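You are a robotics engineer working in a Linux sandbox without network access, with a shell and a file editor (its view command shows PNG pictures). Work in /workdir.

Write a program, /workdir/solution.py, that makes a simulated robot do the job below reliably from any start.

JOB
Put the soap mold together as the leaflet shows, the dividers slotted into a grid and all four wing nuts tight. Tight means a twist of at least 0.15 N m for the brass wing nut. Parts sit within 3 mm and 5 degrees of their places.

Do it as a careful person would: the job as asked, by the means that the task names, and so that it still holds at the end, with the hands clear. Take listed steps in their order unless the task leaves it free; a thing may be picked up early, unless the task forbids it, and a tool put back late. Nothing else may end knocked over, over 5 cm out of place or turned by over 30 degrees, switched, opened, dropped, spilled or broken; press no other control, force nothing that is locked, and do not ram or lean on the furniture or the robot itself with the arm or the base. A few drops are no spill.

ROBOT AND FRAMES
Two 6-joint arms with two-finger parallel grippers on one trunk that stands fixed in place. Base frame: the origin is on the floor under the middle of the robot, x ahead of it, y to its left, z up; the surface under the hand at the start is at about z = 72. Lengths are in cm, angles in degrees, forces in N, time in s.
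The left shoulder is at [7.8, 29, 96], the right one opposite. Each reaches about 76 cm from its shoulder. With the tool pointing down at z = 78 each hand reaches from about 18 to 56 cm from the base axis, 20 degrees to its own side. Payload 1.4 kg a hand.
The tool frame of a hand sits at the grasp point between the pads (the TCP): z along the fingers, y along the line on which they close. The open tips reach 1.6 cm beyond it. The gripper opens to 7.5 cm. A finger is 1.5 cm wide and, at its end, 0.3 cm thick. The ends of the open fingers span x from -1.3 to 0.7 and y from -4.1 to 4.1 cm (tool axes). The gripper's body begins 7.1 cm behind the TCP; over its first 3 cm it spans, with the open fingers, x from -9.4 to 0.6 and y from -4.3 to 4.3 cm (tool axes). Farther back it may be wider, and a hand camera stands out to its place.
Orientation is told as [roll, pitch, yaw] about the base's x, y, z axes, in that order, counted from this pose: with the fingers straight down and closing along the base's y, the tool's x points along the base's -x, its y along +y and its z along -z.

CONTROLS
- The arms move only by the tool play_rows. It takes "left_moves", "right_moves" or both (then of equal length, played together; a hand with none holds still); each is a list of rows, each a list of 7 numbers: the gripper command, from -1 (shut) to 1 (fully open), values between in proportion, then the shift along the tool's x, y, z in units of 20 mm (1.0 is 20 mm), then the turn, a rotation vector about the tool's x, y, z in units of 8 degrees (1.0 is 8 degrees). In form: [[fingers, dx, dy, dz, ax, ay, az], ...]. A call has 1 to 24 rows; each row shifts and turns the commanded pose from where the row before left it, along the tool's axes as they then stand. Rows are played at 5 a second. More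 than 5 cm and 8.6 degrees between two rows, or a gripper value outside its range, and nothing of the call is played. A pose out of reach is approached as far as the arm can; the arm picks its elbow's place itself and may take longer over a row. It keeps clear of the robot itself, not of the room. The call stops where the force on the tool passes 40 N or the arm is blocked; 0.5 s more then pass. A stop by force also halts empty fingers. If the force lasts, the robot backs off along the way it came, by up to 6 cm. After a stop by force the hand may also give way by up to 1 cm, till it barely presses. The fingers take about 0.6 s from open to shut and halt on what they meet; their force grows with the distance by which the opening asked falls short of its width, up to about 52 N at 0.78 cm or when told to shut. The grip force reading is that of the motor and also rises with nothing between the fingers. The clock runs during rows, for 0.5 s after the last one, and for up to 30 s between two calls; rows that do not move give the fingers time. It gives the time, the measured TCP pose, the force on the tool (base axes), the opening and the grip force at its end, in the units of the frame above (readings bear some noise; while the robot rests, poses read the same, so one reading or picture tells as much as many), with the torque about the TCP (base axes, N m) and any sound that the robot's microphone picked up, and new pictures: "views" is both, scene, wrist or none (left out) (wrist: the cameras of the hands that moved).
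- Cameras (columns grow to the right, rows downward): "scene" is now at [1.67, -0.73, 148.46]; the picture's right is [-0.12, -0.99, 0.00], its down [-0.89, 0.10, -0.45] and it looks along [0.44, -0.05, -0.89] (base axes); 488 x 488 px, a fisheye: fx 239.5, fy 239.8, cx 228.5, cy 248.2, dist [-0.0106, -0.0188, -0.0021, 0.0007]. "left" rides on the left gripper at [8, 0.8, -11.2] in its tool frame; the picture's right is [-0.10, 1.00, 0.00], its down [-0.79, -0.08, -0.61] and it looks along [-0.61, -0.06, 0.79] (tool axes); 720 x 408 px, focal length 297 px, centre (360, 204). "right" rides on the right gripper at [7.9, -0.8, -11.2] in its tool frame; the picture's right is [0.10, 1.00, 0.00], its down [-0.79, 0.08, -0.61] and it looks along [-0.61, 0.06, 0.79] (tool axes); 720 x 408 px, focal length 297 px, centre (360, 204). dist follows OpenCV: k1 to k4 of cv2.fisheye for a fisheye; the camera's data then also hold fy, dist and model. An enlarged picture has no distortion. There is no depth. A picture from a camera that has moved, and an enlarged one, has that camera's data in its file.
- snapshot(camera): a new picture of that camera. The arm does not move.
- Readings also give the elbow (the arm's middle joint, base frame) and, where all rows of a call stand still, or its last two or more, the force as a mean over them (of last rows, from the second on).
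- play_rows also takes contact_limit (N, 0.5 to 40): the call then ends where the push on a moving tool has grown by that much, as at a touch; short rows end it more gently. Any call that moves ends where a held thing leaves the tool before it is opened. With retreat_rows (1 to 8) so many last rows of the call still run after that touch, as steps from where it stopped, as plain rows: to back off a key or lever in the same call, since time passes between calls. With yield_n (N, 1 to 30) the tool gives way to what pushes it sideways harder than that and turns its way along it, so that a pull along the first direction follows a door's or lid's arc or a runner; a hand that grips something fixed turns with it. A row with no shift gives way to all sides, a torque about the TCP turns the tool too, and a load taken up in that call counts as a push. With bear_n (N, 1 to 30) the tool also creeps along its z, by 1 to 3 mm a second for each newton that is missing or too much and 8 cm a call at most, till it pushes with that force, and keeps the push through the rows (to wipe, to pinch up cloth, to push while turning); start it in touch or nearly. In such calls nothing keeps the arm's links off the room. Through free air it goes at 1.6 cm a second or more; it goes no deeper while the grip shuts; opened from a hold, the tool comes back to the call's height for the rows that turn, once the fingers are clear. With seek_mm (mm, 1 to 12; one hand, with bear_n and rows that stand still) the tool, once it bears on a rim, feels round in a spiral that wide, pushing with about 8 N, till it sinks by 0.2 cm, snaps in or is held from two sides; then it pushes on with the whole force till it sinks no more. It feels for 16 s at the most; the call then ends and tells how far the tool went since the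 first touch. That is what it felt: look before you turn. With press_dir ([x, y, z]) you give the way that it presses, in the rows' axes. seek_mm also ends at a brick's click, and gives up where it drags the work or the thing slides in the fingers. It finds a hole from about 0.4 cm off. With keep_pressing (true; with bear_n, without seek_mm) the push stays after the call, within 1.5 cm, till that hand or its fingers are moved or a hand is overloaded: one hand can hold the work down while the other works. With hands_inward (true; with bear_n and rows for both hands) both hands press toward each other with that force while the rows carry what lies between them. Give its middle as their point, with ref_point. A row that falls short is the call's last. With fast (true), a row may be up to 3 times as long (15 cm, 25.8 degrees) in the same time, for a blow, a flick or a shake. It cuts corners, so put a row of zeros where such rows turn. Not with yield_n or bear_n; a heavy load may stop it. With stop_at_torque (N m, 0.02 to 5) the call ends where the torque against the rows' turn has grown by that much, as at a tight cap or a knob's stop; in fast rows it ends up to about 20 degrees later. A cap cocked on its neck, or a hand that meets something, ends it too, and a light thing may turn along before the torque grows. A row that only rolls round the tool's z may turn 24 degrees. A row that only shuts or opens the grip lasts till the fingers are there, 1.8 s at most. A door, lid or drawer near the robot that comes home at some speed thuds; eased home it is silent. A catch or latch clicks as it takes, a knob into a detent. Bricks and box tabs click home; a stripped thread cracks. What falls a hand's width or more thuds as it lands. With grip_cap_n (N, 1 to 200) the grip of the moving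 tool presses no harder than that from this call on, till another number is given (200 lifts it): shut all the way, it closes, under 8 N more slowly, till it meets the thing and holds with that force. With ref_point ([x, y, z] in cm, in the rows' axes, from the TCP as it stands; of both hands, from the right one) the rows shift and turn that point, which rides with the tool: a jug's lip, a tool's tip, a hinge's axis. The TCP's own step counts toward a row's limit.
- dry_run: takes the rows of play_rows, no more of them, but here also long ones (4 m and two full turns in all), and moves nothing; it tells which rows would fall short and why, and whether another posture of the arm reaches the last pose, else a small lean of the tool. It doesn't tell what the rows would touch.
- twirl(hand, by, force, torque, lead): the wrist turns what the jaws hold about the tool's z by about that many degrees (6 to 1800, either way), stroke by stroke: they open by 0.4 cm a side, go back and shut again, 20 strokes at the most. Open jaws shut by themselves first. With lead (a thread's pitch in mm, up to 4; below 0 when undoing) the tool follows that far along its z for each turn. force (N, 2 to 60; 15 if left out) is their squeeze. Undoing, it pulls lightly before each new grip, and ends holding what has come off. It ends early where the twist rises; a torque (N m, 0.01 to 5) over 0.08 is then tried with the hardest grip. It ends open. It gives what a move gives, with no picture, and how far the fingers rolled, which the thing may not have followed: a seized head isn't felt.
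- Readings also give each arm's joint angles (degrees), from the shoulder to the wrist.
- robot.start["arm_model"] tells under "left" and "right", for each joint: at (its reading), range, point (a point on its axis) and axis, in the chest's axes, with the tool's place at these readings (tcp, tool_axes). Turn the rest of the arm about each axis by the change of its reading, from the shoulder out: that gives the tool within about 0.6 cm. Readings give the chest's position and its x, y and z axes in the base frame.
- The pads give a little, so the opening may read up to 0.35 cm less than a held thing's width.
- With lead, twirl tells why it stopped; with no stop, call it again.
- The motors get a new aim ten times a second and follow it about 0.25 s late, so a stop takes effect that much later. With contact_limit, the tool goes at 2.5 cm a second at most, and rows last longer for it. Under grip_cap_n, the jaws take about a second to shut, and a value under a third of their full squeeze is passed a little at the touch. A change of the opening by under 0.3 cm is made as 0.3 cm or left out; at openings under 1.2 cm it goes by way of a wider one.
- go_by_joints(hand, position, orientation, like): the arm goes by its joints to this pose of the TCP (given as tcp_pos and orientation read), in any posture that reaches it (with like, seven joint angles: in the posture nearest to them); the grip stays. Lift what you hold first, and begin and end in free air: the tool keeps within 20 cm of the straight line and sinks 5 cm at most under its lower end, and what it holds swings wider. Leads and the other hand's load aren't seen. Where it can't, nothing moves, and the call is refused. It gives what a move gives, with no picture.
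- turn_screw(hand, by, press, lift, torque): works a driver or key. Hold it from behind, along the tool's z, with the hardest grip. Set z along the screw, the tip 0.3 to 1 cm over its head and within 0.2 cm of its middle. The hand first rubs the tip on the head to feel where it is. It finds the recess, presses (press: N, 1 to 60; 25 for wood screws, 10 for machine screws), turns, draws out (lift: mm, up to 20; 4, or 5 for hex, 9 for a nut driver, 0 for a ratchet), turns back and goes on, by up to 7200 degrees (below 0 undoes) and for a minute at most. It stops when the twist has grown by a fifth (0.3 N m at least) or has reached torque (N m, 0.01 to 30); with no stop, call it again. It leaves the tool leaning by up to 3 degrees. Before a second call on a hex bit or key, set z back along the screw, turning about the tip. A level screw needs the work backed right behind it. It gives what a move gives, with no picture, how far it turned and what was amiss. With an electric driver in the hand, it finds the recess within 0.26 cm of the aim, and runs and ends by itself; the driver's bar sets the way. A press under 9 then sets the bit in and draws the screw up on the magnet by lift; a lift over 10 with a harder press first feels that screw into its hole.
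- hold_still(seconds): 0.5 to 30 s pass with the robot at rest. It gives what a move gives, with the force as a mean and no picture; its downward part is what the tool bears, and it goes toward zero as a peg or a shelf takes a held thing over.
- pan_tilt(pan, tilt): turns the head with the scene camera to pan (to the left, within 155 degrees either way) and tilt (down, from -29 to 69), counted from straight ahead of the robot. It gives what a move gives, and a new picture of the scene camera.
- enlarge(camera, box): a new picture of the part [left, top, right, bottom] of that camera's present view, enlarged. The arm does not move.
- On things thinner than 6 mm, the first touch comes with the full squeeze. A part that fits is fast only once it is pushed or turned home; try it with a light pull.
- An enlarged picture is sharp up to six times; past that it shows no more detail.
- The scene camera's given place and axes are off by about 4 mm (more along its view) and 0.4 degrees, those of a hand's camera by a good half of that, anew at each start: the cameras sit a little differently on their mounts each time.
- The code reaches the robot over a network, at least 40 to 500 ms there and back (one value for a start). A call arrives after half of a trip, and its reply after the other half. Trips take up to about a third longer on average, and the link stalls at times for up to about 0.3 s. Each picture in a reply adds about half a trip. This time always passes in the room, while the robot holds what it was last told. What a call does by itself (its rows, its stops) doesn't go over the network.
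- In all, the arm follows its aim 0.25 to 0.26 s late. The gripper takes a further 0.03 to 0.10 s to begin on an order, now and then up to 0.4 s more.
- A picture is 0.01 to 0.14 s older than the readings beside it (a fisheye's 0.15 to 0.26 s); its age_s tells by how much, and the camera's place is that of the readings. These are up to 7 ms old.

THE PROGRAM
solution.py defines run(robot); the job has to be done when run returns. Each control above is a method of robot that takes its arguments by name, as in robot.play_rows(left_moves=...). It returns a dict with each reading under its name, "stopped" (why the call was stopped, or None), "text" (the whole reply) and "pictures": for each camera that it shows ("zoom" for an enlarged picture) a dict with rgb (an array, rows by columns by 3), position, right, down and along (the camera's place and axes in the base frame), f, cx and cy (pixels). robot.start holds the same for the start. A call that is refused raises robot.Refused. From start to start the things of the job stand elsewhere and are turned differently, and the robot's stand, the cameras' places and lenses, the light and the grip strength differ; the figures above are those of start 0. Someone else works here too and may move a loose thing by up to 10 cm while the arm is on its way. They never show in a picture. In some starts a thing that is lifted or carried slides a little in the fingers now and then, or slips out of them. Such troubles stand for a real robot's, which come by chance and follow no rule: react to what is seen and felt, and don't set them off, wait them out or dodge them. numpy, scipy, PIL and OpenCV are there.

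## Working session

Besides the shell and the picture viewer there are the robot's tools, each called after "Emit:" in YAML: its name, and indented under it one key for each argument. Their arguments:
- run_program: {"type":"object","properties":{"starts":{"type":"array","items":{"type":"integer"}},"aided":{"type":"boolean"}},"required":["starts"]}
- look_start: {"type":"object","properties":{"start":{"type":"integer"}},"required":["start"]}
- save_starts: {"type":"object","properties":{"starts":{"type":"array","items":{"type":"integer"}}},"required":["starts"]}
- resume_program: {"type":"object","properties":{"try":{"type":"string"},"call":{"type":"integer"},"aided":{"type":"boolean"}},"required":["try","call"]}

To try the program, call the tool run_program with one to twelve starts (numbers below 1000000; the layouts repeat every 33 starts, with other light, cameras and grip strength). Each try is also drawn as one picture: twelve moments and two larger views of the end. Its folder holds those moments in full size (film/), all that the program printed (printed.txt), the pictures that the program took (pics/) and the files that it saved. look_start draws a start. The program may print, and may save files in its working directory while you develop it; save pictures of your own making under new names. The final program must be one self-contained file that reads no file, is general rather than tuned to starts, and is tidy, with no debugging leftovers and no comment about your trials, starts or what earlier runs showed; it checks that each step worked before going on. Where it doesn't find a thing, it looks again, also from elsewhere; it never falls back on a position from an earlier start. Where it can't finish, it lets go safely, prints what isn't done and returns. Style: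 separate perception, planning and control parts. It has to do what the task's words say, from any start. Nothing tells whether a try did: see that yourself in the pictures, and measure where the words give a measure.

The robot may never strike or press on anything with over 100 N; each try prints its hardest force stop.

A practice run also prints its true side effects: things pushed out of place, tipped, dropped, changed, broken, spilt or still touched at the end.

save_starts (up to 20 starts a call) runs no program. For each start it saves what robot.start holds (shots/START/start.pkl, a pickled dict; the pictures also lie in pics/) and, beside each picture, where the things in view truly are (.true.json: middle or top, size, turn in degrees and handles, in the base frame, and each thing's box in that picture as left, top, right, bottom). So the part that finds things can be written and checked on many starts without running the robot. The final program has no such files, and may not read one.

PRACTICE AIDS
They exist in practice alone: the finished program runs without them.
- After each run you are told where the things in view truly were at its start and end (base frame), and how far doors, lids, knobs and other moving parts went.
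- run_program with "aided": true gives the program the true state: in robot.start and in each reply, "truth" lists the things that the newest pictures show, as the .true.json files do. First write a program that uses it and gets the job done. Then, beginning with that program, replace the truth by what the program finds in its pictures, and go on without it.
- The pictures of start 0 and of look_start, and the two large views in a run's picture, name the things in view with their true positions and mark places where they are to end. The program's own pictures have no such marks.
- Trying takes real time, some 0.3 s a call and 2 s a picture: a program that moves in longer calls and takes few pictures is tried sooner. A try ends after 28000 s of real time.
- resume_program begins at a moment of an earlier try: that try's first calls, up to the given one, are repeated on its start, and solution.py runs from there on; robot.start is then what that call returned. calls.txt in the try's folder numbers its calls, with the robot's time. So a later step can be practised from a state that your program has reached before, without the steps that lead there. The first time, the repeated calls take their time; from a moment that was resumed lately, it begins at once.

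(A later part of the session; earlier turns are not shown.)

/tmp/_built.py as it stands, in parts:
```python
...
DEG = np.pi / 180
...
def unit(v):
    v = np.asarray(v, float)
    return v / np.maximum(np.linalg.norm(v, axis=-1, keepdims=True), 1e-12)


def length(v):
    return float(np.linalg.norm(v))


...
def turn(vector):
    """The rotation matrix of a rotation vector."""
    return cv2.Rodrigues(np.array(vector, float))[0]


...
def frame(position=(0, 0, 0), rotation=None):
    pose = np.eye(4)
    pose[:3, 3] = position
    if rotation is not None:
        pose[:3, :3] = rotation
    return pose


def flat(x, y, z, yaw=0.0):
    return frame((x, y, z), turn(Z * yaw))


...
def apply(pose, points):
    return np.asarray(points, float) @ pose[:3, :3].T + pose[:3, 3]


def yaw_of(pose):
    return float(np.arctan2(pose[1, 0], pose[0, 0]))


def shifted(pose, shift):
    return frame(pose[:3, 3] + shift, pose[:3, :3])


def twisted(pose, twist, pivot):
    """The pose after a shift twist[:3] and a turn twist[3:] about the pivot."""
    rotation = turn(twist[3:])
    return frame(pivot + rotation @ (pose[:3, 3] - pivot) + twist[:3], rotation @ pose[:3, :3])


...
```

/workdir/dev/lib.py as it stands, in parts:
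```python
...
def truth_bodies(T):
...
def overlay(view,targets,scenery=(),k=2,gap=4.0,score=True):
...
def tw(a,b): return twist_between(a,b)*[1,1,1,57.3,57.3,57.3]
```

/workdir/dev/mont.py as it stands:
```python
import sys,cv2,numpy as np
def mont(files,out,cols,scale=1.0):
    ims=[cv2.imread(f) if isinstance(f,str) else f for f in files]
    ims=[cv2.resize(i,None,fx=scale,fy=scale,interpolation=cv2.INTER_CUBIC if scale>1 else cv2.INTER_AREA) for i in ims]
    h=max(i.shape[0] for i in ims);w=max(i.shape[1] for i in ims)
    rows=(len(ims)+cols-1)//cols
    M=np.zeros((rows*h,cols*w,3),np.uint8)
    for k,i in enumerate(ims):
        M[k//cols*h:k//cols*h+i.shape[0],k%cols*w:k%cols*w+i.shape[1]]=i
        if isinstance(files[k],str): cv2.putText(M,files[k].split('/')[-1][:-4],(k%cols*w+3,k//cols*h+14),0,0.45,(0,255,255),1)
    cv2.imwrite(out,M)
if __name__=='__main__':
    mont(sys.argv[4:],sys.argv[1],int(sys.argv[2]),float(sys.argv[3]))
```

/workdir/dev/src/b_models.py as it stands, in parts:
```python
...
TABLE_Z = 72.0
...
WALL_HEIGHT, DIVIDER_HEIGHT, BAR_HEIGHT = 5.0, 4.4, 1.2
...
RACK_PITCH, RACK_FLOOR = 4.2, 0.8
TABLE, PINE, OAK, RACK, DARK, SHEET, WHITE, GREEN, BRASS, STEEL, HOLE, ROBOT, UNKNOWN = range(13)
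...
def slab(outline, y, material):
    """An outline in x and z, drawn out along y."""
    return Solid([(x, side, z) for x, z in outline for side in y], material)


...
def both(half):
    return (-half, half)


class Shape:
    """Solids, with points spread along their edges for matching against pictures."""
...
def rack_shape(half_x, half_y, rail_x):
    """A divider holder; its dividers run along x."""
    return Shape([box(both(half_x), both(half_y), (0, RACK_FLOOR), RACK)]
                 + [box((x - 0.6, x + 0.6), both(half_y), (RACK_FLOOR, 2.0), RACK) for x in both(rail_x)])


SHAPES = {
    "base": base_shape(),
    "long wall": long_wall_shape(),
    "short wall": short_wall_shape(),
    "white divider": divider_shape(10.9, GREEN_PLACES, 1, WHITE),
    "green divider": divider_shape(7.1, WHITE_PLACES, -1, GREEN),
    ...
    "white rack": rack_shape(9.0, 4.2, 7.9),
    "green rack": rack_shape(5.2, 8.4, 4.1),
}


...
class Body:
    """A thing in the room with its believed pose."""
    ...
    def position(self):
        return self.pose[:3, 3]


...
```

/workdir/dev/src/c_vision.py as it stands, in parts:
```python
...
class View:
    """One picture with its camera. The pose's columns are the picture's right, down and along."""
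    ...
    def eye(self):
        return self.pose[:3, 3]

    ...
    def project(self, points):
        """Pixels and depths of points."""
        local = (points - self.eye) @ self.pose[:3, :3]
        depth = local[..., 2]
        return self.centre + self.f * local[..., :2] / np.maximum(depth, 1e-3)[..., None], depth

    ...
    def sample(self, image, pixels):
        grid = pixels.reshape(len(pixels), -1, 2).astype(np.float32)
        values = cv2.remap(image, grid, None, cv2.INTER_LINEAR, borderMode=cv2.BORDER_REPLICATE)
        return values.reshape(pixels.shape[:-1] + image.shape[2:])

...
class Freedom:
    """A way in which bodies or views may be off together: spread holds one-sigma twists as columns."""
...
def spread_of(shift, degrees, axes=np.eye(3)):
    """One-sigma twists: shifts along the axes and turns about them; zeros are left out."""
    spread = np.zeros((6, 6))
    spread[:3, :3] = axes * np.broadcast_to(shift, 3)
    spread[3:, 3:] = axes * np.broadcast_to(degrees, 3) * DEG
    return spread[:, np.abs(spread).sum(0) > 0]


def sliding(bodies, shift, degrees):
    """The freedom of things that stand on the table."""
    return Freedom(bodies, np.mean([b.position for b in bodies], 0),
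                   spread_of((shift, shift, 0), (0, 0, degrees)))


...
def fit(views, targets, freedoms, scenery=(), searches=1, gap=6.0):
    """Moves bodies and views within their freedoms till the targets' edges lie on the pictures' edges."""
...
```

Emit:
run_program:
  starts: [0,3,4,5]
  aided: true

```text
start 0: the program ran to its end; ended at 177 s after 56 calls; force stops 0; side effects: none; picture: runs/011_start0/film.png
truly, at the start (base frame, cm): long mold wall middle [49.6, 15.8, 74.5], turned 1.0 degrees; short mold wall middle [59.3, -30.0, 74.5], turned -83.0 degrees; dark clamp bar middle [38.5, -48.8, 72.6], turned -29.0 degrees; long mold wall middle [59.3, 23.2, 74.5], turned -4.0 degrees; short mold wall middle [68.0, -28.6, 74.5], turned -96.0 degrees; dark clamp bar middle [56.3, 46.7, 72.6], turned 139.0 degrees; long white divider middle [49.4, 33.7, 75.0], turned 2.0 degrees; long white divider middle [49.5, 29.5, 75.0], turned 2.0 degrees; short green divider middle [45.6, -20.9, 75.0], turned 5.0 degrees; short green divider middle [46.0, -25.1, 75.0], turned 5.0 degrees; short green divider middle [46.4, -29.3, 75.0], turned 5.0 degrees; short green divider middle [46.8, -33.5, 75.0], turned 5.0 degrees; brass wing nut middle [40.3, -7.5, 72.7], turned 163.0 degrees; brass wing nut middle [35.6, -20.3, 72.7], turned -95.0 degrees; brass wing nut middle [36.9, 5.0, 72.7], turned 28.0 degrees; brass wing nut middle [39.4, -38.6, 72.7], turned 1.0 degrees
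truly, at the end (base frame, cm): long mold wall middle [49.6, 15.8, 74.5], turned 1.0 degrees; short mold wall middle [59.3, -30.0, 74.5], turned -83.0 degrees; dark clamp bar middle [38.5, -48.8, 72.6], turned -29.0 degrees; long mold wall middle [59.3, 23.2, 74.5], turned -4.0 degrees; short mold wall middle [68.0, -28.6, 74.5], turned -96.0 degrees; dark clamp bar middle [56.3, 46.7, 72.6], turned 139.0 degrees; long white divider middle [49.4, 33.7, 75.0], turned 2.0 degrees; long white divider middle [49.5, 29.5, 75.0], turned 2.0 degrees; short green divider middle [45.6, -20.9, 75.0], turned 5.0 degrees; short green divider middle [46.0, -25.1, 75.0], turned 5.0 degrees; short green divider middle [46.4, -29.3, 75.0], turned 5.0 degrees; short green divider middle [46.8, -33.5, 75.0], turned 5.0 degrees; brass wing nut middle [40.3, -7.5, 72.7], turned 163.0 degrees; brass wing nut middle [35.6, -20.3, 72.7], turned -95.0 degrees; brass wing nut middle [36.9, 5.0, 72.7], turned 28.0 degrees; brass wing nut middle [39.4, -38.6, 72.7], turned 1.0 degrees

start 3: the program ran to its end; ended at 175 s after 56 calls; force stops 0; side effects: none; picture: runs/011_start3/film.png
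truly, at the start (base frame, cm): long mold wall middle [57.0, 18.9, 74.5], turned -2.0 degrees; short mold wall middle [36.7, 1.9, 74.5], turned 102.0 degrees; dark clamp bar middle [56.9, -49.1, 72.6], turned -5.0 degrees; long mold wall middle [47.3, 24.4, 74.5], turned 3.0 degrees; short mold wall middle [61.6, -32.1, 74.5], turned 83.0 degrees; dark clamp bar middle [39.0, 43.7, 72.6], turned 129.0 degrees; long white divider middle [59.4, 37.1, 75.0], turned 7.0 degrees; long white divider middle [59.9, 33.0, 75.0], turned 7.0 degrees; short green divider middle [47.3, -22.6, 75.0], turned -9.0 degrees; short green divider middle [46.7, -26.7, 75.0], turned -9.0 degrees; short green divider middle [46.0, -30.9, 75.0], turned -9.0 degrees; short green divider middle [45.3, -35.0, 75.0], turned -9.0 degrees; brass wing nut middle [34.1, -10.3, 72.7], turned -91.0 degrees; brass wing nut middle [29.1, -14.4, 72.7], turned -142.0 degrees; brass wing nut middle [31.2, 3.2, 72.7], turned -98.0 degrees; brass wing nut middle [53.4, -42.5, 72.7], turned -15.0 degrees
truly, at the end (base frame, cm): long mold wall middle [57.0, 18.9, 74.5], turned -2.0 degrees; short mold wall middle [36.7, 1.9, 74.5], turned 102.0 degrees; dark clamp bar middle [56.9, -49.1, 72.6], turned -5.0 degrees; long mold wall middle [47.3, 24.4, 74.5], turned 3.0 degrees; short mold wall middle [61.6, -32.1, 74.5], turned 83.0 degrees; dark clamp bar middle [39.0, 43.7, 72.6], turned 129.0 degrees; long white divider middle [59.4, 37.1, 75.0], turned 7.0 degrees; long white divider middle [59.9, 33.0, 75.0], turned 7.0 degrees; short green divider middle [47.3, -22.6, 75.0], turned -9.0 degrees; short green divider middle [46.7, -26.7, 75.0], turned -9.0 degrees; short green divider middle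 [46.0, -30.9, 75.0], turned -9.0 degrees; short green divider middle [45.3, -35.0, 75.0], turned -9.0 degrees; brass wing nut middle [34.1, -10.3, 72.7], turned -91.0 degrees; brass wing nut middle [29.1, -14.4, 72.7], turned -142.0 degrees; brass wing nut middle [31.2, 3.2, 72.7], turned -98.0 degrees; brass wing nut middle [53.4, -42.5, 72.7], turned -15.0 degrees

start 4: the program ran to its end; ended at 180 s after 56 calls; force stops 0; side effects: none; picture: runs/011_start4/film.png
truly, at the start (base frame, cm): long mold wall middle [45.5, 6.5, 74.5], turned -3.0 degrees; short mold wall middle [57.9, -38.3, 74.5], turned 81.0 degrees; dark clamp bar middle [47.5, -58.6, 72.6], turned -135.0 degrees; long mold wall middle [57.1, 13.3, 74.5], turned 4.0 degrees; short mold wall middle [64.9, -39.1, 74.5], turned -78.0 degrees; dark clamp bar middle [34.0, 34.1, 72.6], turned -66.0 degrees; long white divider middle [53.4, 26.6, 75.0], turned 6.0 degrees; long white divider middle [53.9, 22.4, 75.0], turned 6.0 degrees; short green divider middle [47.1, -32.7, 75.0], turned -21.0 degrees; short green divider middle [45.6, -36.6, 75.0], turned -21.0 degrees; short green divider middle [44.1, -40.5, 75.0], turned -21.0 degrees; short green divider middle [42.6, -44.5, 75.0], turned -21.0 degrees; brass wing nut middle [72.9, 6.9, 72.7], turned -7.0 degrees; brass wing nut middle [38.3, -23.0, 72.7], turned -94.0 degrees; brass wing nut middle [35.5, -1.8, 72.7], turned 48.0 degrees; brass wing nut middle [34.3, -9.2, 72.7], turned -153.0 degrees
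truly, at the end (base frame, cm): long mold wall middle [45.5, 6.5, 74.5], turned -3.0 degrees; short mold wall middle [57.9, -38.3, 74.5], turned 81.0 degrees; dark clamp bar middle [47.5, -58.6, 72.6], turned -135.0 degrees; long mold wall middle [57.1, 13.3, 74.5], turned 4.0 degrees; short mold wall middle [64.9, -39.1, 74.5], turned -78.0 degrees; dark clamp bar middle [34.0, 34.1, 72.6], turned -66.0 degrees; long white divider middle [53.4, 26.6, 75.0], turned 6.0 degrees; long white divider middle [53.9, 22.4, 75.0], turned 6.0 degrees; short green divider middle [47.1, -32.7, 75.0], turned -21.0 degrees; short green divider middle [45.6, -36.6, 75.0], turned -21.0 degrees; short green divider middle [44.1, -40.5, 75.0], turned -21.0 degrees; short green divider middle [42.6, -44.5, 75.0], turned -21.0 degrees; brass wing nut middle [72.9, 6.9, 72.7], turned -7.0 degrees; brass wing nut middle [38.3, -23.0, 72.7], turned -94.0 degrees; brass wing nut middle [35.5, -1.8, 72.7], turned 48.0 degrees; brass wing nut middle [34.3, -9.2, 72.7], turned -153.0 degrees

start 5: the program ran to its end; ended at 165 s after 56 calls; force stops 0; side effects: none; picture: runs/011_start5/film.png
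truly, at the start (base frame, cm): long mold wall middle [54.8, 10.9, 74.5], turned 1.0 degrees; short mold wall middle [54.3, -34.6, 74.5], turned -90.0 degrees; dark clamp bar middle [46.8, -53.9, 72.6], turned -17.0 degrees; long mold wall middle [52.9, 16.3, 74.5], turned -1.0 degrees; short mold wall middle [70.5, -36.5, 74.5], turned -49.0 degrees; dark clamp bar middle [45.9, 37.8, 72.6], turned 8.0 degrees; long white divider middle [44.8, 27.7, 75.0], turned -14.0 degrees; long white divider middle [43.8, 23.7, 75.0], turned -14.0 degrees; short green divider middle [42.6, -27.2, 75.0], turned 6.0 degrees; short green divider middle [43.0, -31.4, 75.0], turned 6.0 degrees; short green divider middle [43.4, -35.5, 75.0], turned 6.0 degrees; short green divider middle [43.9, -39.7, 75.0], turned 6.0 degrees; brass wing nut middle [39.9, -4.4, 72.7], turned -94.0 degrees; brass wing nut middle [23.8, 3.8, 72.7], turned -141.0 degrees; brass wing nut middle [29.2, 0.7, 72.7], turned 54.0 degrees; brass wing nut middle [34.0, -20.3, 72.7], turned -30.0 degrees
truly, at the end (base frame, cm): long mold wall middle [54.8, 10.9, 74.5], turned 1.0 degrees; short mold wall middle [54.3, -34.6, 74.5], turned -90.0 degrees; dark clamp bar middle [46.8, -53.9, 72.6], turned -17.0 degrees; long mold wall middle [52.9, 16.3, 74.5], turned -1.0 degrees; short mold wall middle [70.5, -36.5, 74.5], turned -49.0 degrees; dark clamp bar middle [45.9, 37.8, 72.6], turned 8.0 degrees; long white divider middle [44.8, 27.7, 75.0], turned -14.0 degrees; long white divider middle [43.8, 23.7, 75.0], turned -14.0 degrees; short green divider middle [42.6, -27.2, 75.0], turned 6.0 degrees; short green divider middle [43.0, -31.4, 75.0], turned 6.0 degrees; short green divider middle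 [43.4, -35.5, 75.0], turned 6.0 degrees; short green divider middle [43.9, -39.7, 75.0], turned 6.0 degrees; brass wing nut middle [39.9, -4.4, 72.7], turned -94.0 degrees; brass wing nut middle [23.8, 3.8, 72.7], turned -141.0 degrees; brass wing nut middle [34.0, -20.3, 72.7], turned -30.0 degrees; turner motor middle [43.0, 69.5, 75.8], turned -90.0 degrees
```

```bash
cd /workdir; cat > dev/t9.py <<'E'
from lib import *
ims=[]
for i in (1,2,7):
    L=pickle.load(open(f'runs/008_start{i}/log.pkl','rb'))
    ims+=[r['pictures']['zoom']['rgb'][...,::-1] for n,kw,r in L if n=='enlarge']
mont(ims,'/tmp/m.png',3)
E
python3 dev/t9.py
```

```text
(no output)
```

View /tmp/m.png

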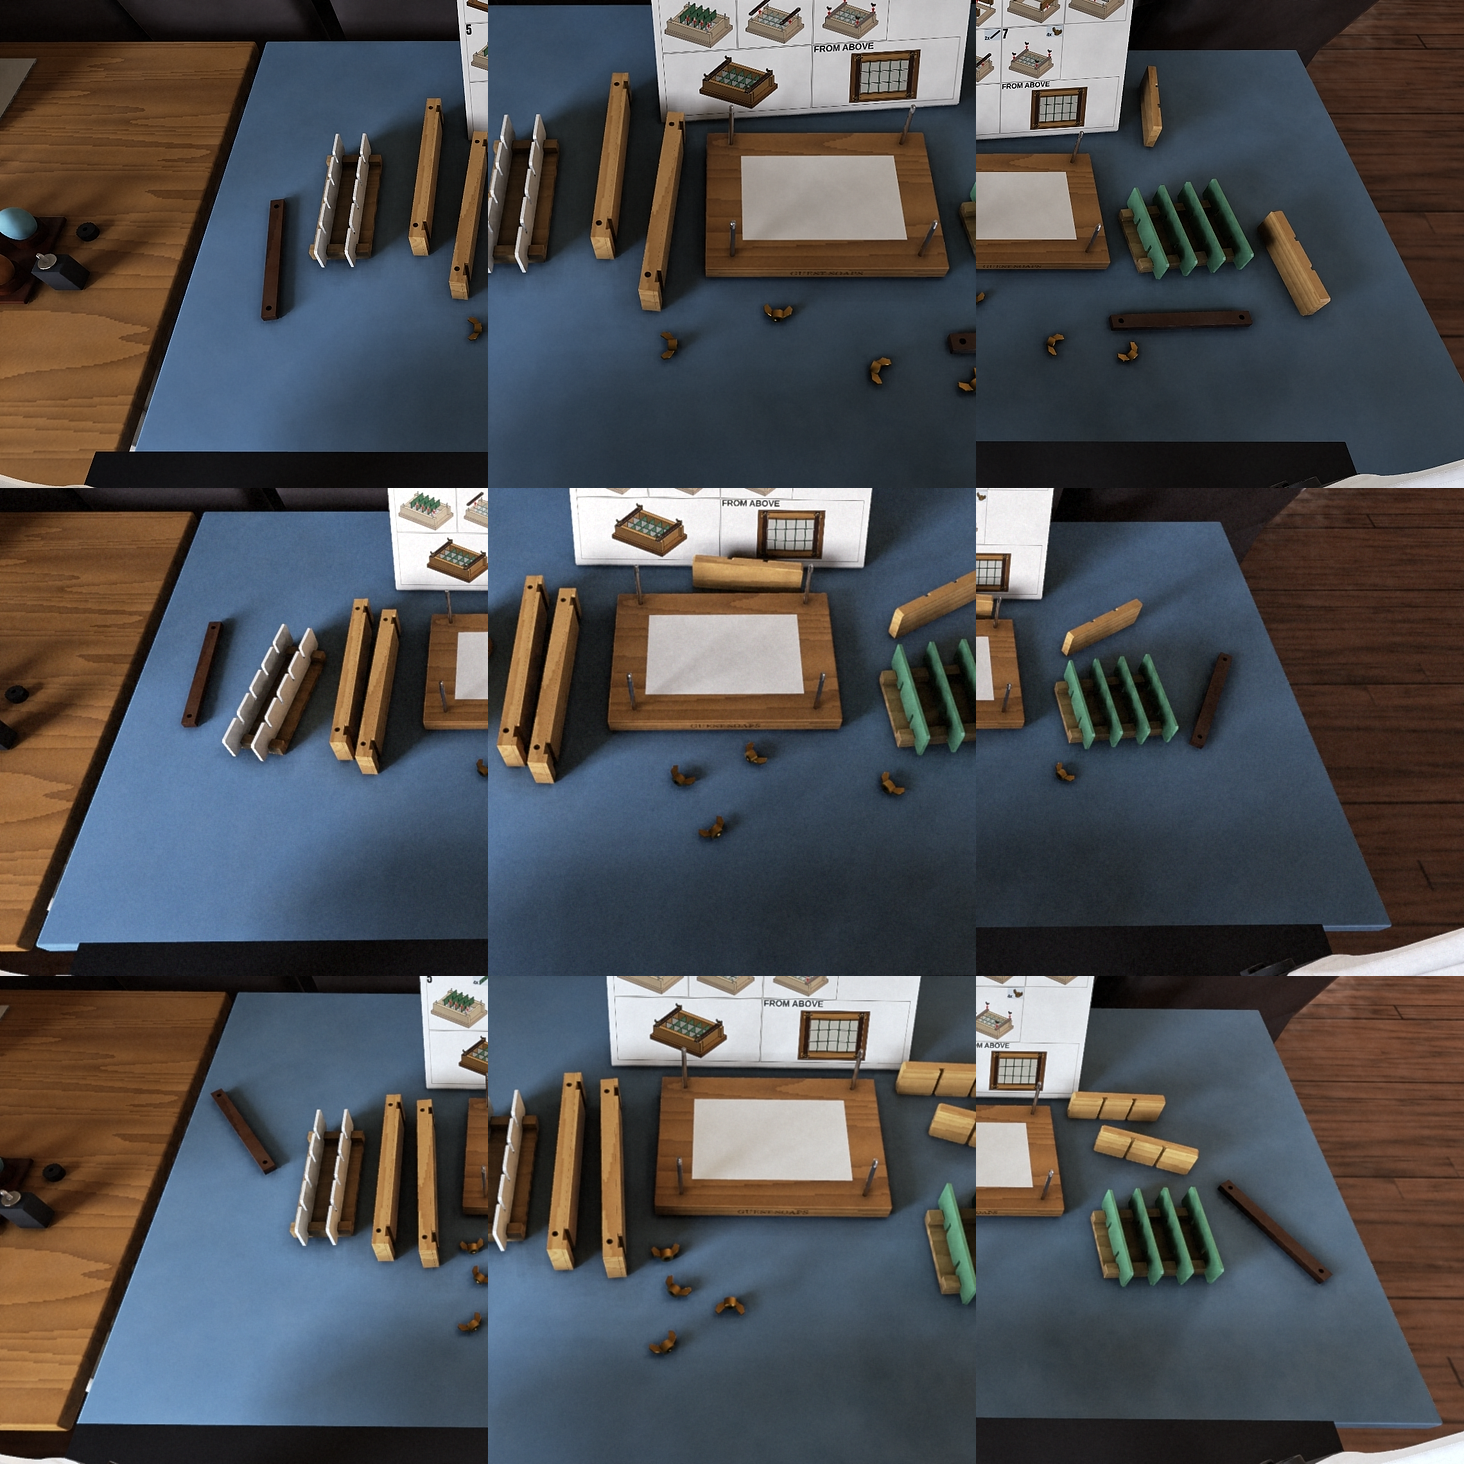

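```bash
cd /workdir; python3 - <<'E'
import json,glob
for f in sorted(glob.glob('shots/*/pics/*true.json'))[:60]:
    for t in json.load(open(f)) if isinstance(json.load(open(f)),list) else json.load(open(f)).get('things',[]):
        if 'leaf' in t['name'] or 'holder' in t['name'] or 'base' in t['name']: print(f[6:22],{k:v for k,v in t.items() if k not in('box',)})
E
python3 - <<'E'
import pickle
seen=set()
for i in (0,3,4,5):
    L=pickle.load(open(f'/workdir/runs/011_start{i}/log.pkl','rb'))
    for n,kw,r,c in L:
        for t in r.get('truth',[]):
            if any(k in t['name'] for k in('leaf','holder','base')) and (i,t['name']) not in seen: seen.add((i,t['name']));print(i,t)
E
```

```text
10/pics/000_left {'name': 'narrow divider holder', 'centre': [47.8, 28.8, 73.0], 'size': [8.4, 18.0, 2.0], 'yaw': -88.0, 'tilt': 0, 'foot_top_z': [72.0, 74.0]}
10/pics/000_righ {'name': 'narrow divider holder', 'centre': [47.8, 28.8, 73.0], 'size': [8.4, 18.0, 2.0], 'yaw': -88.0, 'tilt': 0, 'foot_top_z': [72.0, 74.0]}
10/pics/000_scen {'name': 'narrow divider holder', 'centre': [47.8, 28.8, 73.0], 'size': [8.4, 18.0, 2.0], 'yaw': -88.0, 'tilt': 0, 'foot_top_z': [72.0, 74.0]}
16/pics/000_left {'name': 'narrow divider holder', 'centre': [52.0, 27.0, 73.0], 'size': [8.4, 18.0, 2.0], 'yaw': -90.0, 'tilt': 0, 'foot_top_z': [72.0, 74.0]}
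16/pics/000_righ {'name': 'narrow divider holder', 'centre': [52.0, 27.0, 73.0], 'size': [8.4, 18.0, 2.0], 'yaw': -90.0, 'tilt': 0, 'foot_top_z': [72.0, 74.0]}
16/pics/000_scen {'name': 'narrow divider holder', 'centre': [52.0, 27.0, 73.0], 'size': [8.4, 18.0, 2.0], 'yaw': -90.0, 'tilt': 0, 'foot_top_z': [72.0, 74.0]}
19/pics/000_left {'name': 'wide divider holder', 'centre': [42.3, -31.2, 73.0], 'size': [16.8, 10.4, 2.0], 'yaw': -98.0, 'tilt': 0, 'foot_top_z': [72.0, 74.0]}
19/pics/000_righ {'name': 'wide divider holder', 'centre': [42.3, -31.2, 73.0], 'size': [16.8, 10.4, 2.0], 'yaw': -98.0, 'tilt': 0, 'foot_top_z': [72.0, 74.0]}
19/pics/000_scen {'name': 'wide divider holder', 'centre': [42.3, -31.2, 73.0], 'size': [16.8, 10.4, 2.0], 'yaw': -98.0, 'tilt': 0, 'foot_top_z': [72.0, 74.0]}
8/pics/000_left. {'name': 'narrow divider holder', 'centre': [43.8, 22.3, 73.0], 'size': [8.4, 18.0, 2.0], 'yaw': -93.0, 'tilt': 0, 'foot_top_z': [72.0, 74.0]}
8/pics/000_right {'name': 'narrow divider holder', 'centre': [43.8, 22.3, 73.0], 'size': [8.4, 18.0, 2.0], 'yaw': -93.0, 'tilt': 0, 'foot_top_z': [72.0, 74.0]}
8/pics/000_scene {'name': 'narrow divider holder', 'centre': [43.8, 22.3, 73.0], 'size': [8.4, 18.0, 2.0], 'yaw': -93.0, 'tilt': 0, 'foot_top_z': [72.0, 74.0]}
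4 {'name': 'narrow divider holder', 'centre': [53.6, 24.5, 73.0], 'size': [8.4, 18.0, 2.0], 'yaw': -84.0, 'tilt': 0, 'foot_top_z': [72.0, 74.0]}
5 {'name': 'narrow divider holder', 'centre': [44.3, 25.7, 73.0], 'size': [8.4, 18.0, 2.0], 'yaw': -104.0, 'tilt': 0, 'foot_top_z': [72.0, 74.0]}
5 {'name': 'wide divider holder', 'centre': [43.2, -33.4, 73.0], 'size': [16.8, 10.4, 2.0], 'yaw': -84.0, 'tilt': 0, 'foot_top_z': [72.0, 74.0]}
5 {'name': 'soap mold base', 'centre': [55.0, -7.0, 76.8], 'size': [29.0, 21.0, 9.7], 'yaw': -90.0, 'tilt': 0, 'foot_top_z': [72.0, 81.7]}
```

```bash
cd /workdir; python3 - <<'E'
p='dev/src/b_models.py'; s=open(p).read()
s=s.replace('''    "green rack": rack_shape(5.2, 8.4, 4.1),
}''','''    "green rack": rack_shape(5.2, 8.4, 4.1),
    "leaflet": Shape([slab([(0, 0), (0, 0.4), (14.0, 26.5), (14.5, 26.3)], both(21.0), SHEET)], spacing=0.5),
}''')
open(p,'w').write(s)
E
cat > dev/src/c_vision2.py <<'E'
# ======================================================================================
# Perception: finding things on the table
# ======================================================================================

def ramp(values, start, end):
    return np.clip((values - start) / (end - start), 0, 1)


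def likeness(looks, material):
    """From 0 to 1, how much pixels look like a material."""
    light, red, blue = np.moveaxis(looks, -1, 0)
    warm, leafy = red - blue, -(red + blue) / 2
    if material == TABLE:
        return ramp(warm, -0.05, -0.2) * ramp(leafy, 0.2, 0.12)
    if material == GREEN:
        return ramp(leafy, 0.1, 0.2) * ramp(red, -0.02, -0.15)
    if material == DARK:
        return ramp(red, 0.0, 0.15) * ramp(light, 4.3, 4.0) * ramp(blue, -0.45, -0.3)
    if material in (WHITE, SHEET):
        return ramp(np.abs(warm - 0.1), 0.45, 0.3) * ramp(light, 4.1, 4.6) * ramp(leafy, 0.2, 0.1)
    if material == PINE:
        return ramp(warm, 0.3, 0.5) * ramp(light, 3.6, 4.2)
    return ramp(warm, 0.2, 0.5)


def rest_pose(kind, rotation):
    """The pose of a thing turned so, on the table over the origin."""
    corners = np.vstack([solid.corners for solid in SHAPES[kind].solids]) @ rotation.T
    return frame((0, 0, TABLE_Z - corners[:, 2].min()), rotation)


def footprint(body):
    """The convex outline of a body seen from straight above."""
    return cv2.convexHull(apply(body.pose, body.shape.corners)[:, :2].astype(np.float32))[:, 0]


def overlap(a, b):
    """The area that two bodies' footprints share."""
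    return cv2.intersectConvexConvex(footprint(a), footprint(b))[0]


class TableMap:
    """Views from one place, laid onto the table's plane."""

    CELL = 0.2
    ORIGIN, SIZE = np.array([8.0, -80.0]), np.array([480, 780])

    def __init__(self, views):
        self.views, self.eye = views, views[0].eye
        spots = self.ORIGIN + self.CELL * np.moveaxis(np.indices(self.SIZE), 0, -1)
        spots = np.dstack([spots, np.full(self.SIZE, TABLE_Z)])
        self.looks, best = np.zeros((*self.SIZE, 3), np.float32), np.zeros(self.SIZE)
        for view in views:
            pixels, depth = view.project(spots)
            inset = np.minimum(pixels, view.size - 1 - pixels).min(2) * (depth > 1)
            better = inset > best
            self.looks[better], best[better] = view.sample(view.looks, pixels)[better], inset[better]
        self.unknown = best <= 0
        blue = cv2.morphologyEx((likeness(self.looks, TABLE) > 0.7).astype(np.uint8), cv2.MORPH_OPEN,
                                np.ones((9, 9), np.uint8))
        count, labels, stats, _ = cv2.connectedComponentsWithStats(blue)
        large = np.isin(labels, 1 + np.nonzero(stats[1:, 4] > 0.1 * stats[1:, 4].max(initial=0))[0])
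        self.table = np.zeros(self.SIZE, np.uint8)
        if large.any():
            cv2.fillConvexPoly(self.table, cv2.convexHull(np.argwhere(large)[:, ::-1]), 1)

    def cells(self, points):
        """Where points appear in the map, as rows and columns."""
        drop = np.maximum(self.eye[2] - points[..., 2:], 1.0)
        spots = self.eye[:2] + (points[..., :2] - self.eye[:2]) * (self.eye[2] - TABLE_Z) / drop
        return (spots - self.ORIGIN) / self.CELL

    def covered(self, bodies):
        mask = np.zeros(self.SIZE, np.uint8)
        for body in bodies:
            for solid in body.shape.solids:
                cells = np.rint(self.cells(apply(body.pose, solid.corners))).astype(np.int32)
                cv2.fillConvexPoly(mask, cv2.convexHull(cells[:, ::-1].copy()), 1)
        return cv2.dilate(mask, np.ones((3, 3), np.uint8)) > 0

    def _probes(self, pieces, centre):
        """Cells just inside and just outside the outlines of convex pieces, counted from a centre."""
        inside, outside = [], []
        for corners in pieces:
            outline = cv2.convexHull((self.cells(corners) - self.cells(centre)).astype(np.float32))[:, 0]
            for a, b in zip(outline, np.roll(outline, 1, 0)):
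                count = int(min(length(b - a) / 6 + 0.7, 14 / len(pieces) + 2))
                spots = a + (b - a) * ((np.arange(count) + 0.5) / max(count, 1))[:, None]
                normal = unit(b - a)[::-1] * (1, -1)
                normal *= np.sign(normal @ (a - outline.mean(0)))
                inside.append(spots - 1.5 * normal)
                outside.append(spots + 2.5 * normal)
        return (np.rint(np.vstack(spots)).astype(int) for spots in (inside, outside))

    def candidates(self, pieces, material, known, yaws, count, spacing=0.4):
        """The likeliest shifts and turns, as poses, of convex pieces of one material."""
        field = likeness(self.looks, material)
        hidden = self.covered(known) | self.unknown
        middle = np.vstack(pieces).mean(0)
        spots = self.ORIGIN + spacing * np.argwhere(np.ones((self.SIZE * self.CELL / spacing).astype(int)))
        spots = spots[self.table[tuple(((spots - self.ORIGIN) / self.CELL + 0.5).astype(int).T)] > 0]
        cells = np.rint(self.cells(np.column_stack([spots, np.full(len(spots), middle[2])]))).astype(int)
        cells = np.clip(cells, 0, self.SIZE - 1)
        near = cv2.dilate(field * ~hidden, np.ones((4 * len(pieces) ** 2 - 3,) * 2, np.uint8))
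        keep = near[tuple(cells.T)] > 0.6
        spots, cells = spots[keep], cells[keep]
        field[hidden] = 0.3
        found = []
        blocks = np.floor(spots / (0.15 * (self.eye[2] - TABLE_Z)))
        for block in np.unique(blocks, axis=0):
            some = (blocks == block).all(1)
            centre = np.r_[spots[some].mean(0), middle[2]]
            for yaw in yaws:
                pose = flat(*centre, yaw) @ frame(-middle)
                inside, outside = (
                    field[tuple(np.moveaxis(np.clip(cells[some, None] + probes, 0, self.SIZE - 1), 2, 0))].mean(1)
                    for probes in self._probes([apply(pose, piece) for piece in pieces], centre))
                worth = inside - 0.8 * outside
                found += [(worth[i], *spots[some][i], yaw) for i in np.argsort(-worth)[:2]]
        picked = []
        for worth, x, y, yaw in sorted(found, reverse=True):
            if worth > 0.2 and len(picked) < count and all(np.hypot(x - a, y - b) > 2.5 for a, b, _ in picked):
                picked.append((x, y, yaw))
        return [flat(x, y, middle[2], yaw) @ frame(-middle) for x, y, yaw in picked]

    def blobs(self, material, known, least, most):
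        """The middles of unexplained patches of a material, with areas between least and most."""
        mask = (likeness(self.looks, material) > 0.5) & ~self.covered(known) & ~self.unknown
        mask = cv2.morphologyEx(mask.astype(np.uint8), cv2.MORPH_CLOSE, np.ones((3, 3), np.uint8))
        mask = cv2.morphologyEx(mask, cv2.MORPH_OPEN, np.ones((2, 2), np.uint8))
        _, _, stats, middles = cv2.connectedComponentsWithStats(mask)
        return [self.ORIGIN + self.CELL * middle[::-1] for stat, middle in zip(stats[1:], middles[1:])
                if least < stat[4] * self.CELL ** 2 < most and self.table[tuple(middle[::-1].astype(int))]]


def best_fit(views, groups, scenery, shift, degrees, gap=4.0):
    """Fits alternative groups of bodies on the table; gives them with their qualities, best first."""
    rated = [(fit(views, group, [sliding(group, shift, degrees)], scenery, gap=gap).quality(), group)
             for group in groups]
    return sorted(rated, key=lambda pair: -pair[0])


def find_standing(table, kind, material, known, count, rest=np.eye(3)):
    """Up to count things of a kind that rest on the table, turned as given or about the upright."""
    home = rest_pose(kind, rest)
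    pieces = [apply(home, SHAPES[kind].corners)]
    poses = table.candidates(pieces, material, known, np.arange(0, 180, 4) * DEG, count + 3)
    groups = [[Body(kind, pose @ home)] for pose in poses]
    found = []
    for quality, (body,) in best_fit(table.views, groups, known, 0.4, 2.5):
        if quality > LEAST_QUALITY and len(found) < count and all(overlap(body, b) < 1 for b in known + found):
            found.append(body)
    return found


def turned_round(body):
    return Body(body.kind, twisted(body.pose, np.r_[0, 0, 0, Z * np.pi], body.position))


def find_base(table):
    sheet = SHAPES["base"].solids[1].corners + Z * TABLE_Z
    poses = table.candidates([sheet], SHEET, [], np.arange(-90, 90, 4) * DEG, 3, spacing=0.6)
    rated = best_fit(table.views, [[Body("base", pose @ frame(Z * TABLE_Z))] for pose in poses], [], 0.5, 2.5)
    return rated[0][1] if rated and rated[0][0] > LEAST_QUALITY else []


def find_leaflet(table, known):
    foot = np.array([(x, y, TABLE_Z + z) for x, z in ((0, 0), (2.5, 4.7)) for y in both(21.0)])
    poses = table.candidates([foot], SHEET, known, np.arange(-45, 45, 3) * DEG, 4, spacing=0.6)
    rated = best_fit(table.views, [[Body("leaflet", pose @ frame(Z * TABLE_Z))] for pose in poses], known, 1.0, 2)
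    return rated[0][1] if rated and rated[0][0] > LEAST_QUALITY else []


def find_rack(table, colour, material, count, known):
    """A full rack, followed by its dividers."""
    homes = [frame((0, (i - (count - 1) / 2) * RACK_PITCH, TABLE_Z + RACK_FLOOR + DIVIDER_HEIGHT / 2))
             for i in range(count)]
    upper = SHAPES[colour + " divider"].corners.clip((-99, -99, -0.5), 99)
    poses = table.candidates([apply(home, upper) for home in homes], material, known,
                             np.arange(-90, 90, 4) * DEG, 3)
    groups = [[Body(colour + " rack", pose @ frame(Z * TABLE_Z))]
              + [Body(colour + " divider", pose @ home) for home in homes] for pose in poses]
    rated = best_fit(table.views, groups, known, 0.4, 2.5)
    return rated[0][1] if rated and rated[0][0] > LEAST_QUALITY else []


NUT_LYING = turn(X * np.pi / 2)


def nut_guesses(spot, rests=(NUT_LYING,)):
    """Nuts in all turns, with their middles over a spot."""
    guesses = []
    for rest in rests:
        for yaw in np.arange(0, 360 if abs(rest[2, 2]) < 0.5 else 180, 45) * DEG:
            pose = rest_pose("nut", turn(Z * yaw) @ rest)
            guesses.append([Body("nut", shifted(pose, np.r_[spot - (pose[:3, :3] @ Z * 0.85)[:2], 0]))])
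    return guesses


def find_nuts(table, known, count):
    rated = []
    for spot in table.blobs(BRASS, known, 0.8, 9):
        spot = spot + (table.eye[:2] - spot) * 0.75 / (table.eye[2] - TABLE_Z)
        rated.append(best_fit(table.views, nut_guesses(spot), known, 0.25, 15, gap=2.0)[0])
    found = []
    for quality, (nut,) in sorted(rated, key=lambda pair: -pair[0]):
        if quality > LEAST_QUALITY and len(found) < count and all(overlap(nut, b) < 2 for b in known + found):
            found.append(nut)
    return found


def face_grooves(views, wall, scenery):
    """Turns a wall round if its grooves show on the other side."""
    others = [b for b in scenery if b is not wall]
    wall.pose = best_fit(views, [[wall], [turned_round(wall)]], others, 0.05, 0.3, gap=2.0)[0][1][0].pose


LEAST_QUALITY = 0.3


def survey(views):
    """All things of the kit that views from one place show on the table."""
    table = TableMap(views)
    things = find_base(table)
    things += find_leaflet(table, things)
    things += find_rack(table, "green", GREEN, 4, things)
    things += find_rack(table, "white", WHITE, 2, things)
    for kind, material in (("long wall", PINE), ("short wall", PINE), ("bar", DARK)):
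        things += find_standing(table, kind, material, things, 2)
    things += find_nuts(table, things, 4)
    fit(views, things, [Freedom(views, views[0].eye, spread_of((0, 0, 0.5), (0.4, 0.4, 0)))]
        + [sliding([body], 0.3, 1.0) for body in things], searches=0)
    for wall in things:
        if wall.kind.endswith("wall"):
            face_grooves(views, wall, things)
    return things


E
cat > dev/t10.py <<'E'
from lib import *
ims=[]
for f in sys.argv[1:]:
    L=pickle.load(open(f'runs/{f}/log.pkl','rb'))
    B=truth_bodies(L[0][2]['truth'])
    V=[View(l[2]['pictures']['zoom']) for l in L if l[0]=='enlarge'][:3]
    t=time.time();S=survey(V);t=time.time()-t
    m=fit(V,S,[sliding(S,.001,.001)],searches=0)
    out=[]
    for s in S:
        c=[b for b in B if b.kind==s.kind and length(b.position-s.position)<3]
        e=''
        if c:
            b=min(c,key=lambda b:length(b.position-s.position));d=tw(b.pose,s.pose)
            e='%.1f,%.1f,%.0f'%(d[0],d[1],d[5])
        else: e='@%.1f,%.1f,%.0f'%(*s.position[:2],yaw_of(s.pose)/DEG)
        if 'divider' not in s.kind: out.append('%s %.2f %s'%(s.kind[:7],m.quality(s),e))
    print(f,len(S),'%.1fs'%t,tw(V[0].told,V[0].pose)[2:5],' | '.join(out))
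    ims+=[overlay(v,S,k=1,gap=3) for v in V]
mont(ims[:9],'/tmp/m.png',3)
E
python3 dev/t10.py 008_start{1,2,7,0,3,4,5,6,8,9}
```

```text
008_start1 20 6.0s [-0.15  0.03 -0.07] base 0.67 @55.3,-13.2,-0 | leaflet 0.90 @71.0,-13.1,5 | green r 0.35 @50.7,-39.9,8 | white r 0.32 @53.9,25.3,1 | long wa 0.73 -0.0,-1.2,-0 | long wa 0.73 0.1,-1.1,0 | short w 0.64 0.2,-1.2,0 | short w 0.58 0.1,-1.1,0 | bar 0.74 0.0,-1.3,-180 | bar 0.65 0.1,-1.1,-0 | nut 0.69 0.1,-1.2,-0 | nut 0.66 0.1,-1.2,1 | nut 0.67 0.1,-1.0,-3 | nut 0.64 -0.1,-1.0,10
008_start2 19 5.8s [ 0.33 -0.04  0.1 ] base 0.57 @60.5,-1.1,0 | leaflet 0.77 @78.1,-0.7,-1 | green r 0.35 @53.5,-30.5,6 | white r 0.38 @55.1,35.8,-11 | long wa 0.69 0.1,0.8,1 | long wa 0.60 0.1,0.7,1 | short w 0.63 0.3,1.0,1 | bar 0.73 -0.1,0.8,-179 | bar 0.65 0.4,1.1,1 | nut 0.66 0.4,0.7,2 | nut 0.55 0.3,0.7,-2 | nut 0.50 0.4,0.6,2 | nut 0.41 0.0,0.2,16
008_start7 20 8.6s [-1.02 -0.1  -0.22] base 0.60 @60.6,-7.2,-1 | leaflet 0.90 @75.0,-6.4,-1 | green r 0.31 @44.8,-34.6,2 | white r 0.46 @55.5,27.5,2 | long wa 0.66 0.6,-0.3,-1 | long wa 0.60 0.5,-0.2,-1 | short w 0.72 -0.1,-0.1,-1 | short w 0.60 -0.0,-0.2,180 | bar 0.82 -0.3,0.3,-0 | bar 0.67 1.0,-0.2,180 | nut 0.59 0.4,-0.0,2 | nut 0.61 0.5,0.0,-5 | nut 0.55 0.5,-0.1,-2 | nut 0.51 0.5,-0.0,2
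008_start0 20 7.2s [0.45 0.01 0.13] base 0.63 @55.6,-1.7,0 | leaflet 0.91 @73.9,-1.7,0 | green r 0.35 @46.9,-26.8,5 | white r 0.44 @49.9,31.9,2 | long wa 0.73 0.4,0.3,-0 | long wa 0.71 0.3,0.3,0 | short w 0.72 0.4,0.4,0 | short w 0.70 0.4,0.3,-0 | bar 0.74 0.3,0.2,-0 | bar 0.67 0.4,0.5,180 | nut 0.72 0.4,0.4,0 | nut 0.58 0.4,0.5,8 | nut 0.58 0.8,0.3,9 | nut 0.60 0.3,0.1,8
008_start3 20 6.8s [-0.98 -0.06 -0.21] base 0.62 @56.0,-2.2,-0 | leaflet 0.93 @70.0,-10.4,0 | green r 0.40 @47.1,-28.9,-9 | white r 0.45 @61.0,34.8,7 | long wa 0.69 0.8,-0.3,0 | long wa 0.67 0.7,-0.3,-0 | short w 0.72 0.6,-0.1,0 | short w 0.61 0.7,-0.3,-0 | bar 0.62 0.6,0.0,179 | bar 0.58 0.8,-0.3,-0 | nut 0.55 0.9,-0.2,1 | nut 0.55 0.8,-0.1,1 | nut 0.51 0.7,-0.1,1 | nut 0.56 0.5,0.0,6
008_start4 19 6.7s [-0.1   0.02 -0.03] base 0.67 @55.9,-12.9,0 | leaflet 0.88 @70.6,-20.5,1 | green r 0.40 @45.8,-39.4,-21 | white r 0.56 @54.3,23.4,6 | long wa 0.75 0.4,-1.0,-0 | long wa 0.44 -1.2,-0.8,-0 | short w 0.69 0.8,-0.9,1 | short w 0.64 0.7,-0.9,0 | bar 0.70 0.9,-0.9,-180 | nut 0.64 0.4,-1.0,4 | nut 0.57 0.7,-0.9,3 | nut 0.59 0.7,-0.8,3 | nut 0.52 0.7,-0.9,-2
008_start5 20 6.0s [ 0.22 -0.    0.05] base 0.64 @54.8,-7.0,0 | leaflet 0.91 @71.2,-5.4,1 | green r 0.30 @42.9,-33.5,6 | white r 0.43 @43.8,25.7,-13 | long wa 0.71 -0.6,0.1,1 | long wa 0.70 -0.6,0.0,0 | short w 0.70 -0.3,0.1,0 | short w 0.62 -0.3,0.0,0 | bar 0.80 -0.6,-0.0,0 | bar 0.80 -0.2,0.0,-180 | nut 0.59 -0.4,-0.2,-1 | nut 0.58 -0.4,0.0,3 | nut 0.65 -0.5,-0.1,9 | nut 0.51 -0.3,0.1,-2
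008_start6 20 5.7s [-0.54 -0.04 -0.17] base 0.66 @60.0,-7.1,0 | leaflet 0.90 @75.8,-7.4,-4 | green r 0.35 @44.5,-36.2,2 | white r 0.48 @51.3,26.2,5 | long wa 0.77 -0.1,-0.2,-0 | long wa 0.76 -0.2,-0.2,-0 | short w 0.77 -0.3,-0.1,0 | short w 0.74 -0.2,-0.1,0 | bar 0.81 -0.2,-0.1,180 | bar 0.73 -0.3,-0.2,-180 | nut 0.70 -0.2,-0.2,-4 | nut 0.64 -0.2,-0.1,3 | nut 0.66 -0.1,-0.1,-0 | nut 0.62 -0.2,-0.1,6
008_start8 20 7.9s [-0.42 -0.04 -0.11] base 0.66 @54.6,-12.4,0 | leaflet 0.91 @72.5,-10.8,0 | green r 0.34 @47.3,-39.0,-2 | white r 0.48 -0.7,-0.5,0 | long wa 0.69 -0.8,-0.4,-0 | long wa 0.58 -0.8,-0.4,0 | short w 0.67 -0.6,-0.2,0 | short w 0.57 -0.6,-0.3,0 | bar 0.81 -0.6,-0.1,-180 | bar 0.74 -0.8,-0.4,0 | nut 0.58 -0.5,-0.2,6 | nut 0.58 -0.6,-0.4,4 | nut 0.53 -0.6,-0.4,-2 | nut 0.34 @67.1,-24.8,110
008_start9 20 7.6s [-0.65 -0.03 -0.13] base 0.64 @56.1,2.7,-1 | leaflet 0.89 @73.9,2.0,-2 | green r 0.32 @46.3,-26.2,1 | white r 0.39 @53.7,36.7,-0 | long wa 0.63 1.2,-0.5,-0 | long wa 0.68 1.0,-0.5,-0 | short w 0.68 0.6,-0.4,-1 | short w 0.66 0.4,-0.3,-1 | bar 0.74 0.3,-0.1,180 | bar 0.61 1.5,-0.5,180 | nut 0.68 0.8,-0.0,2 | nut 0.61 0.8,-0.2,-2 | nut 0.54 0.8,-0.3,-0 | nut 0.54 1.0,-0.2,6
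```

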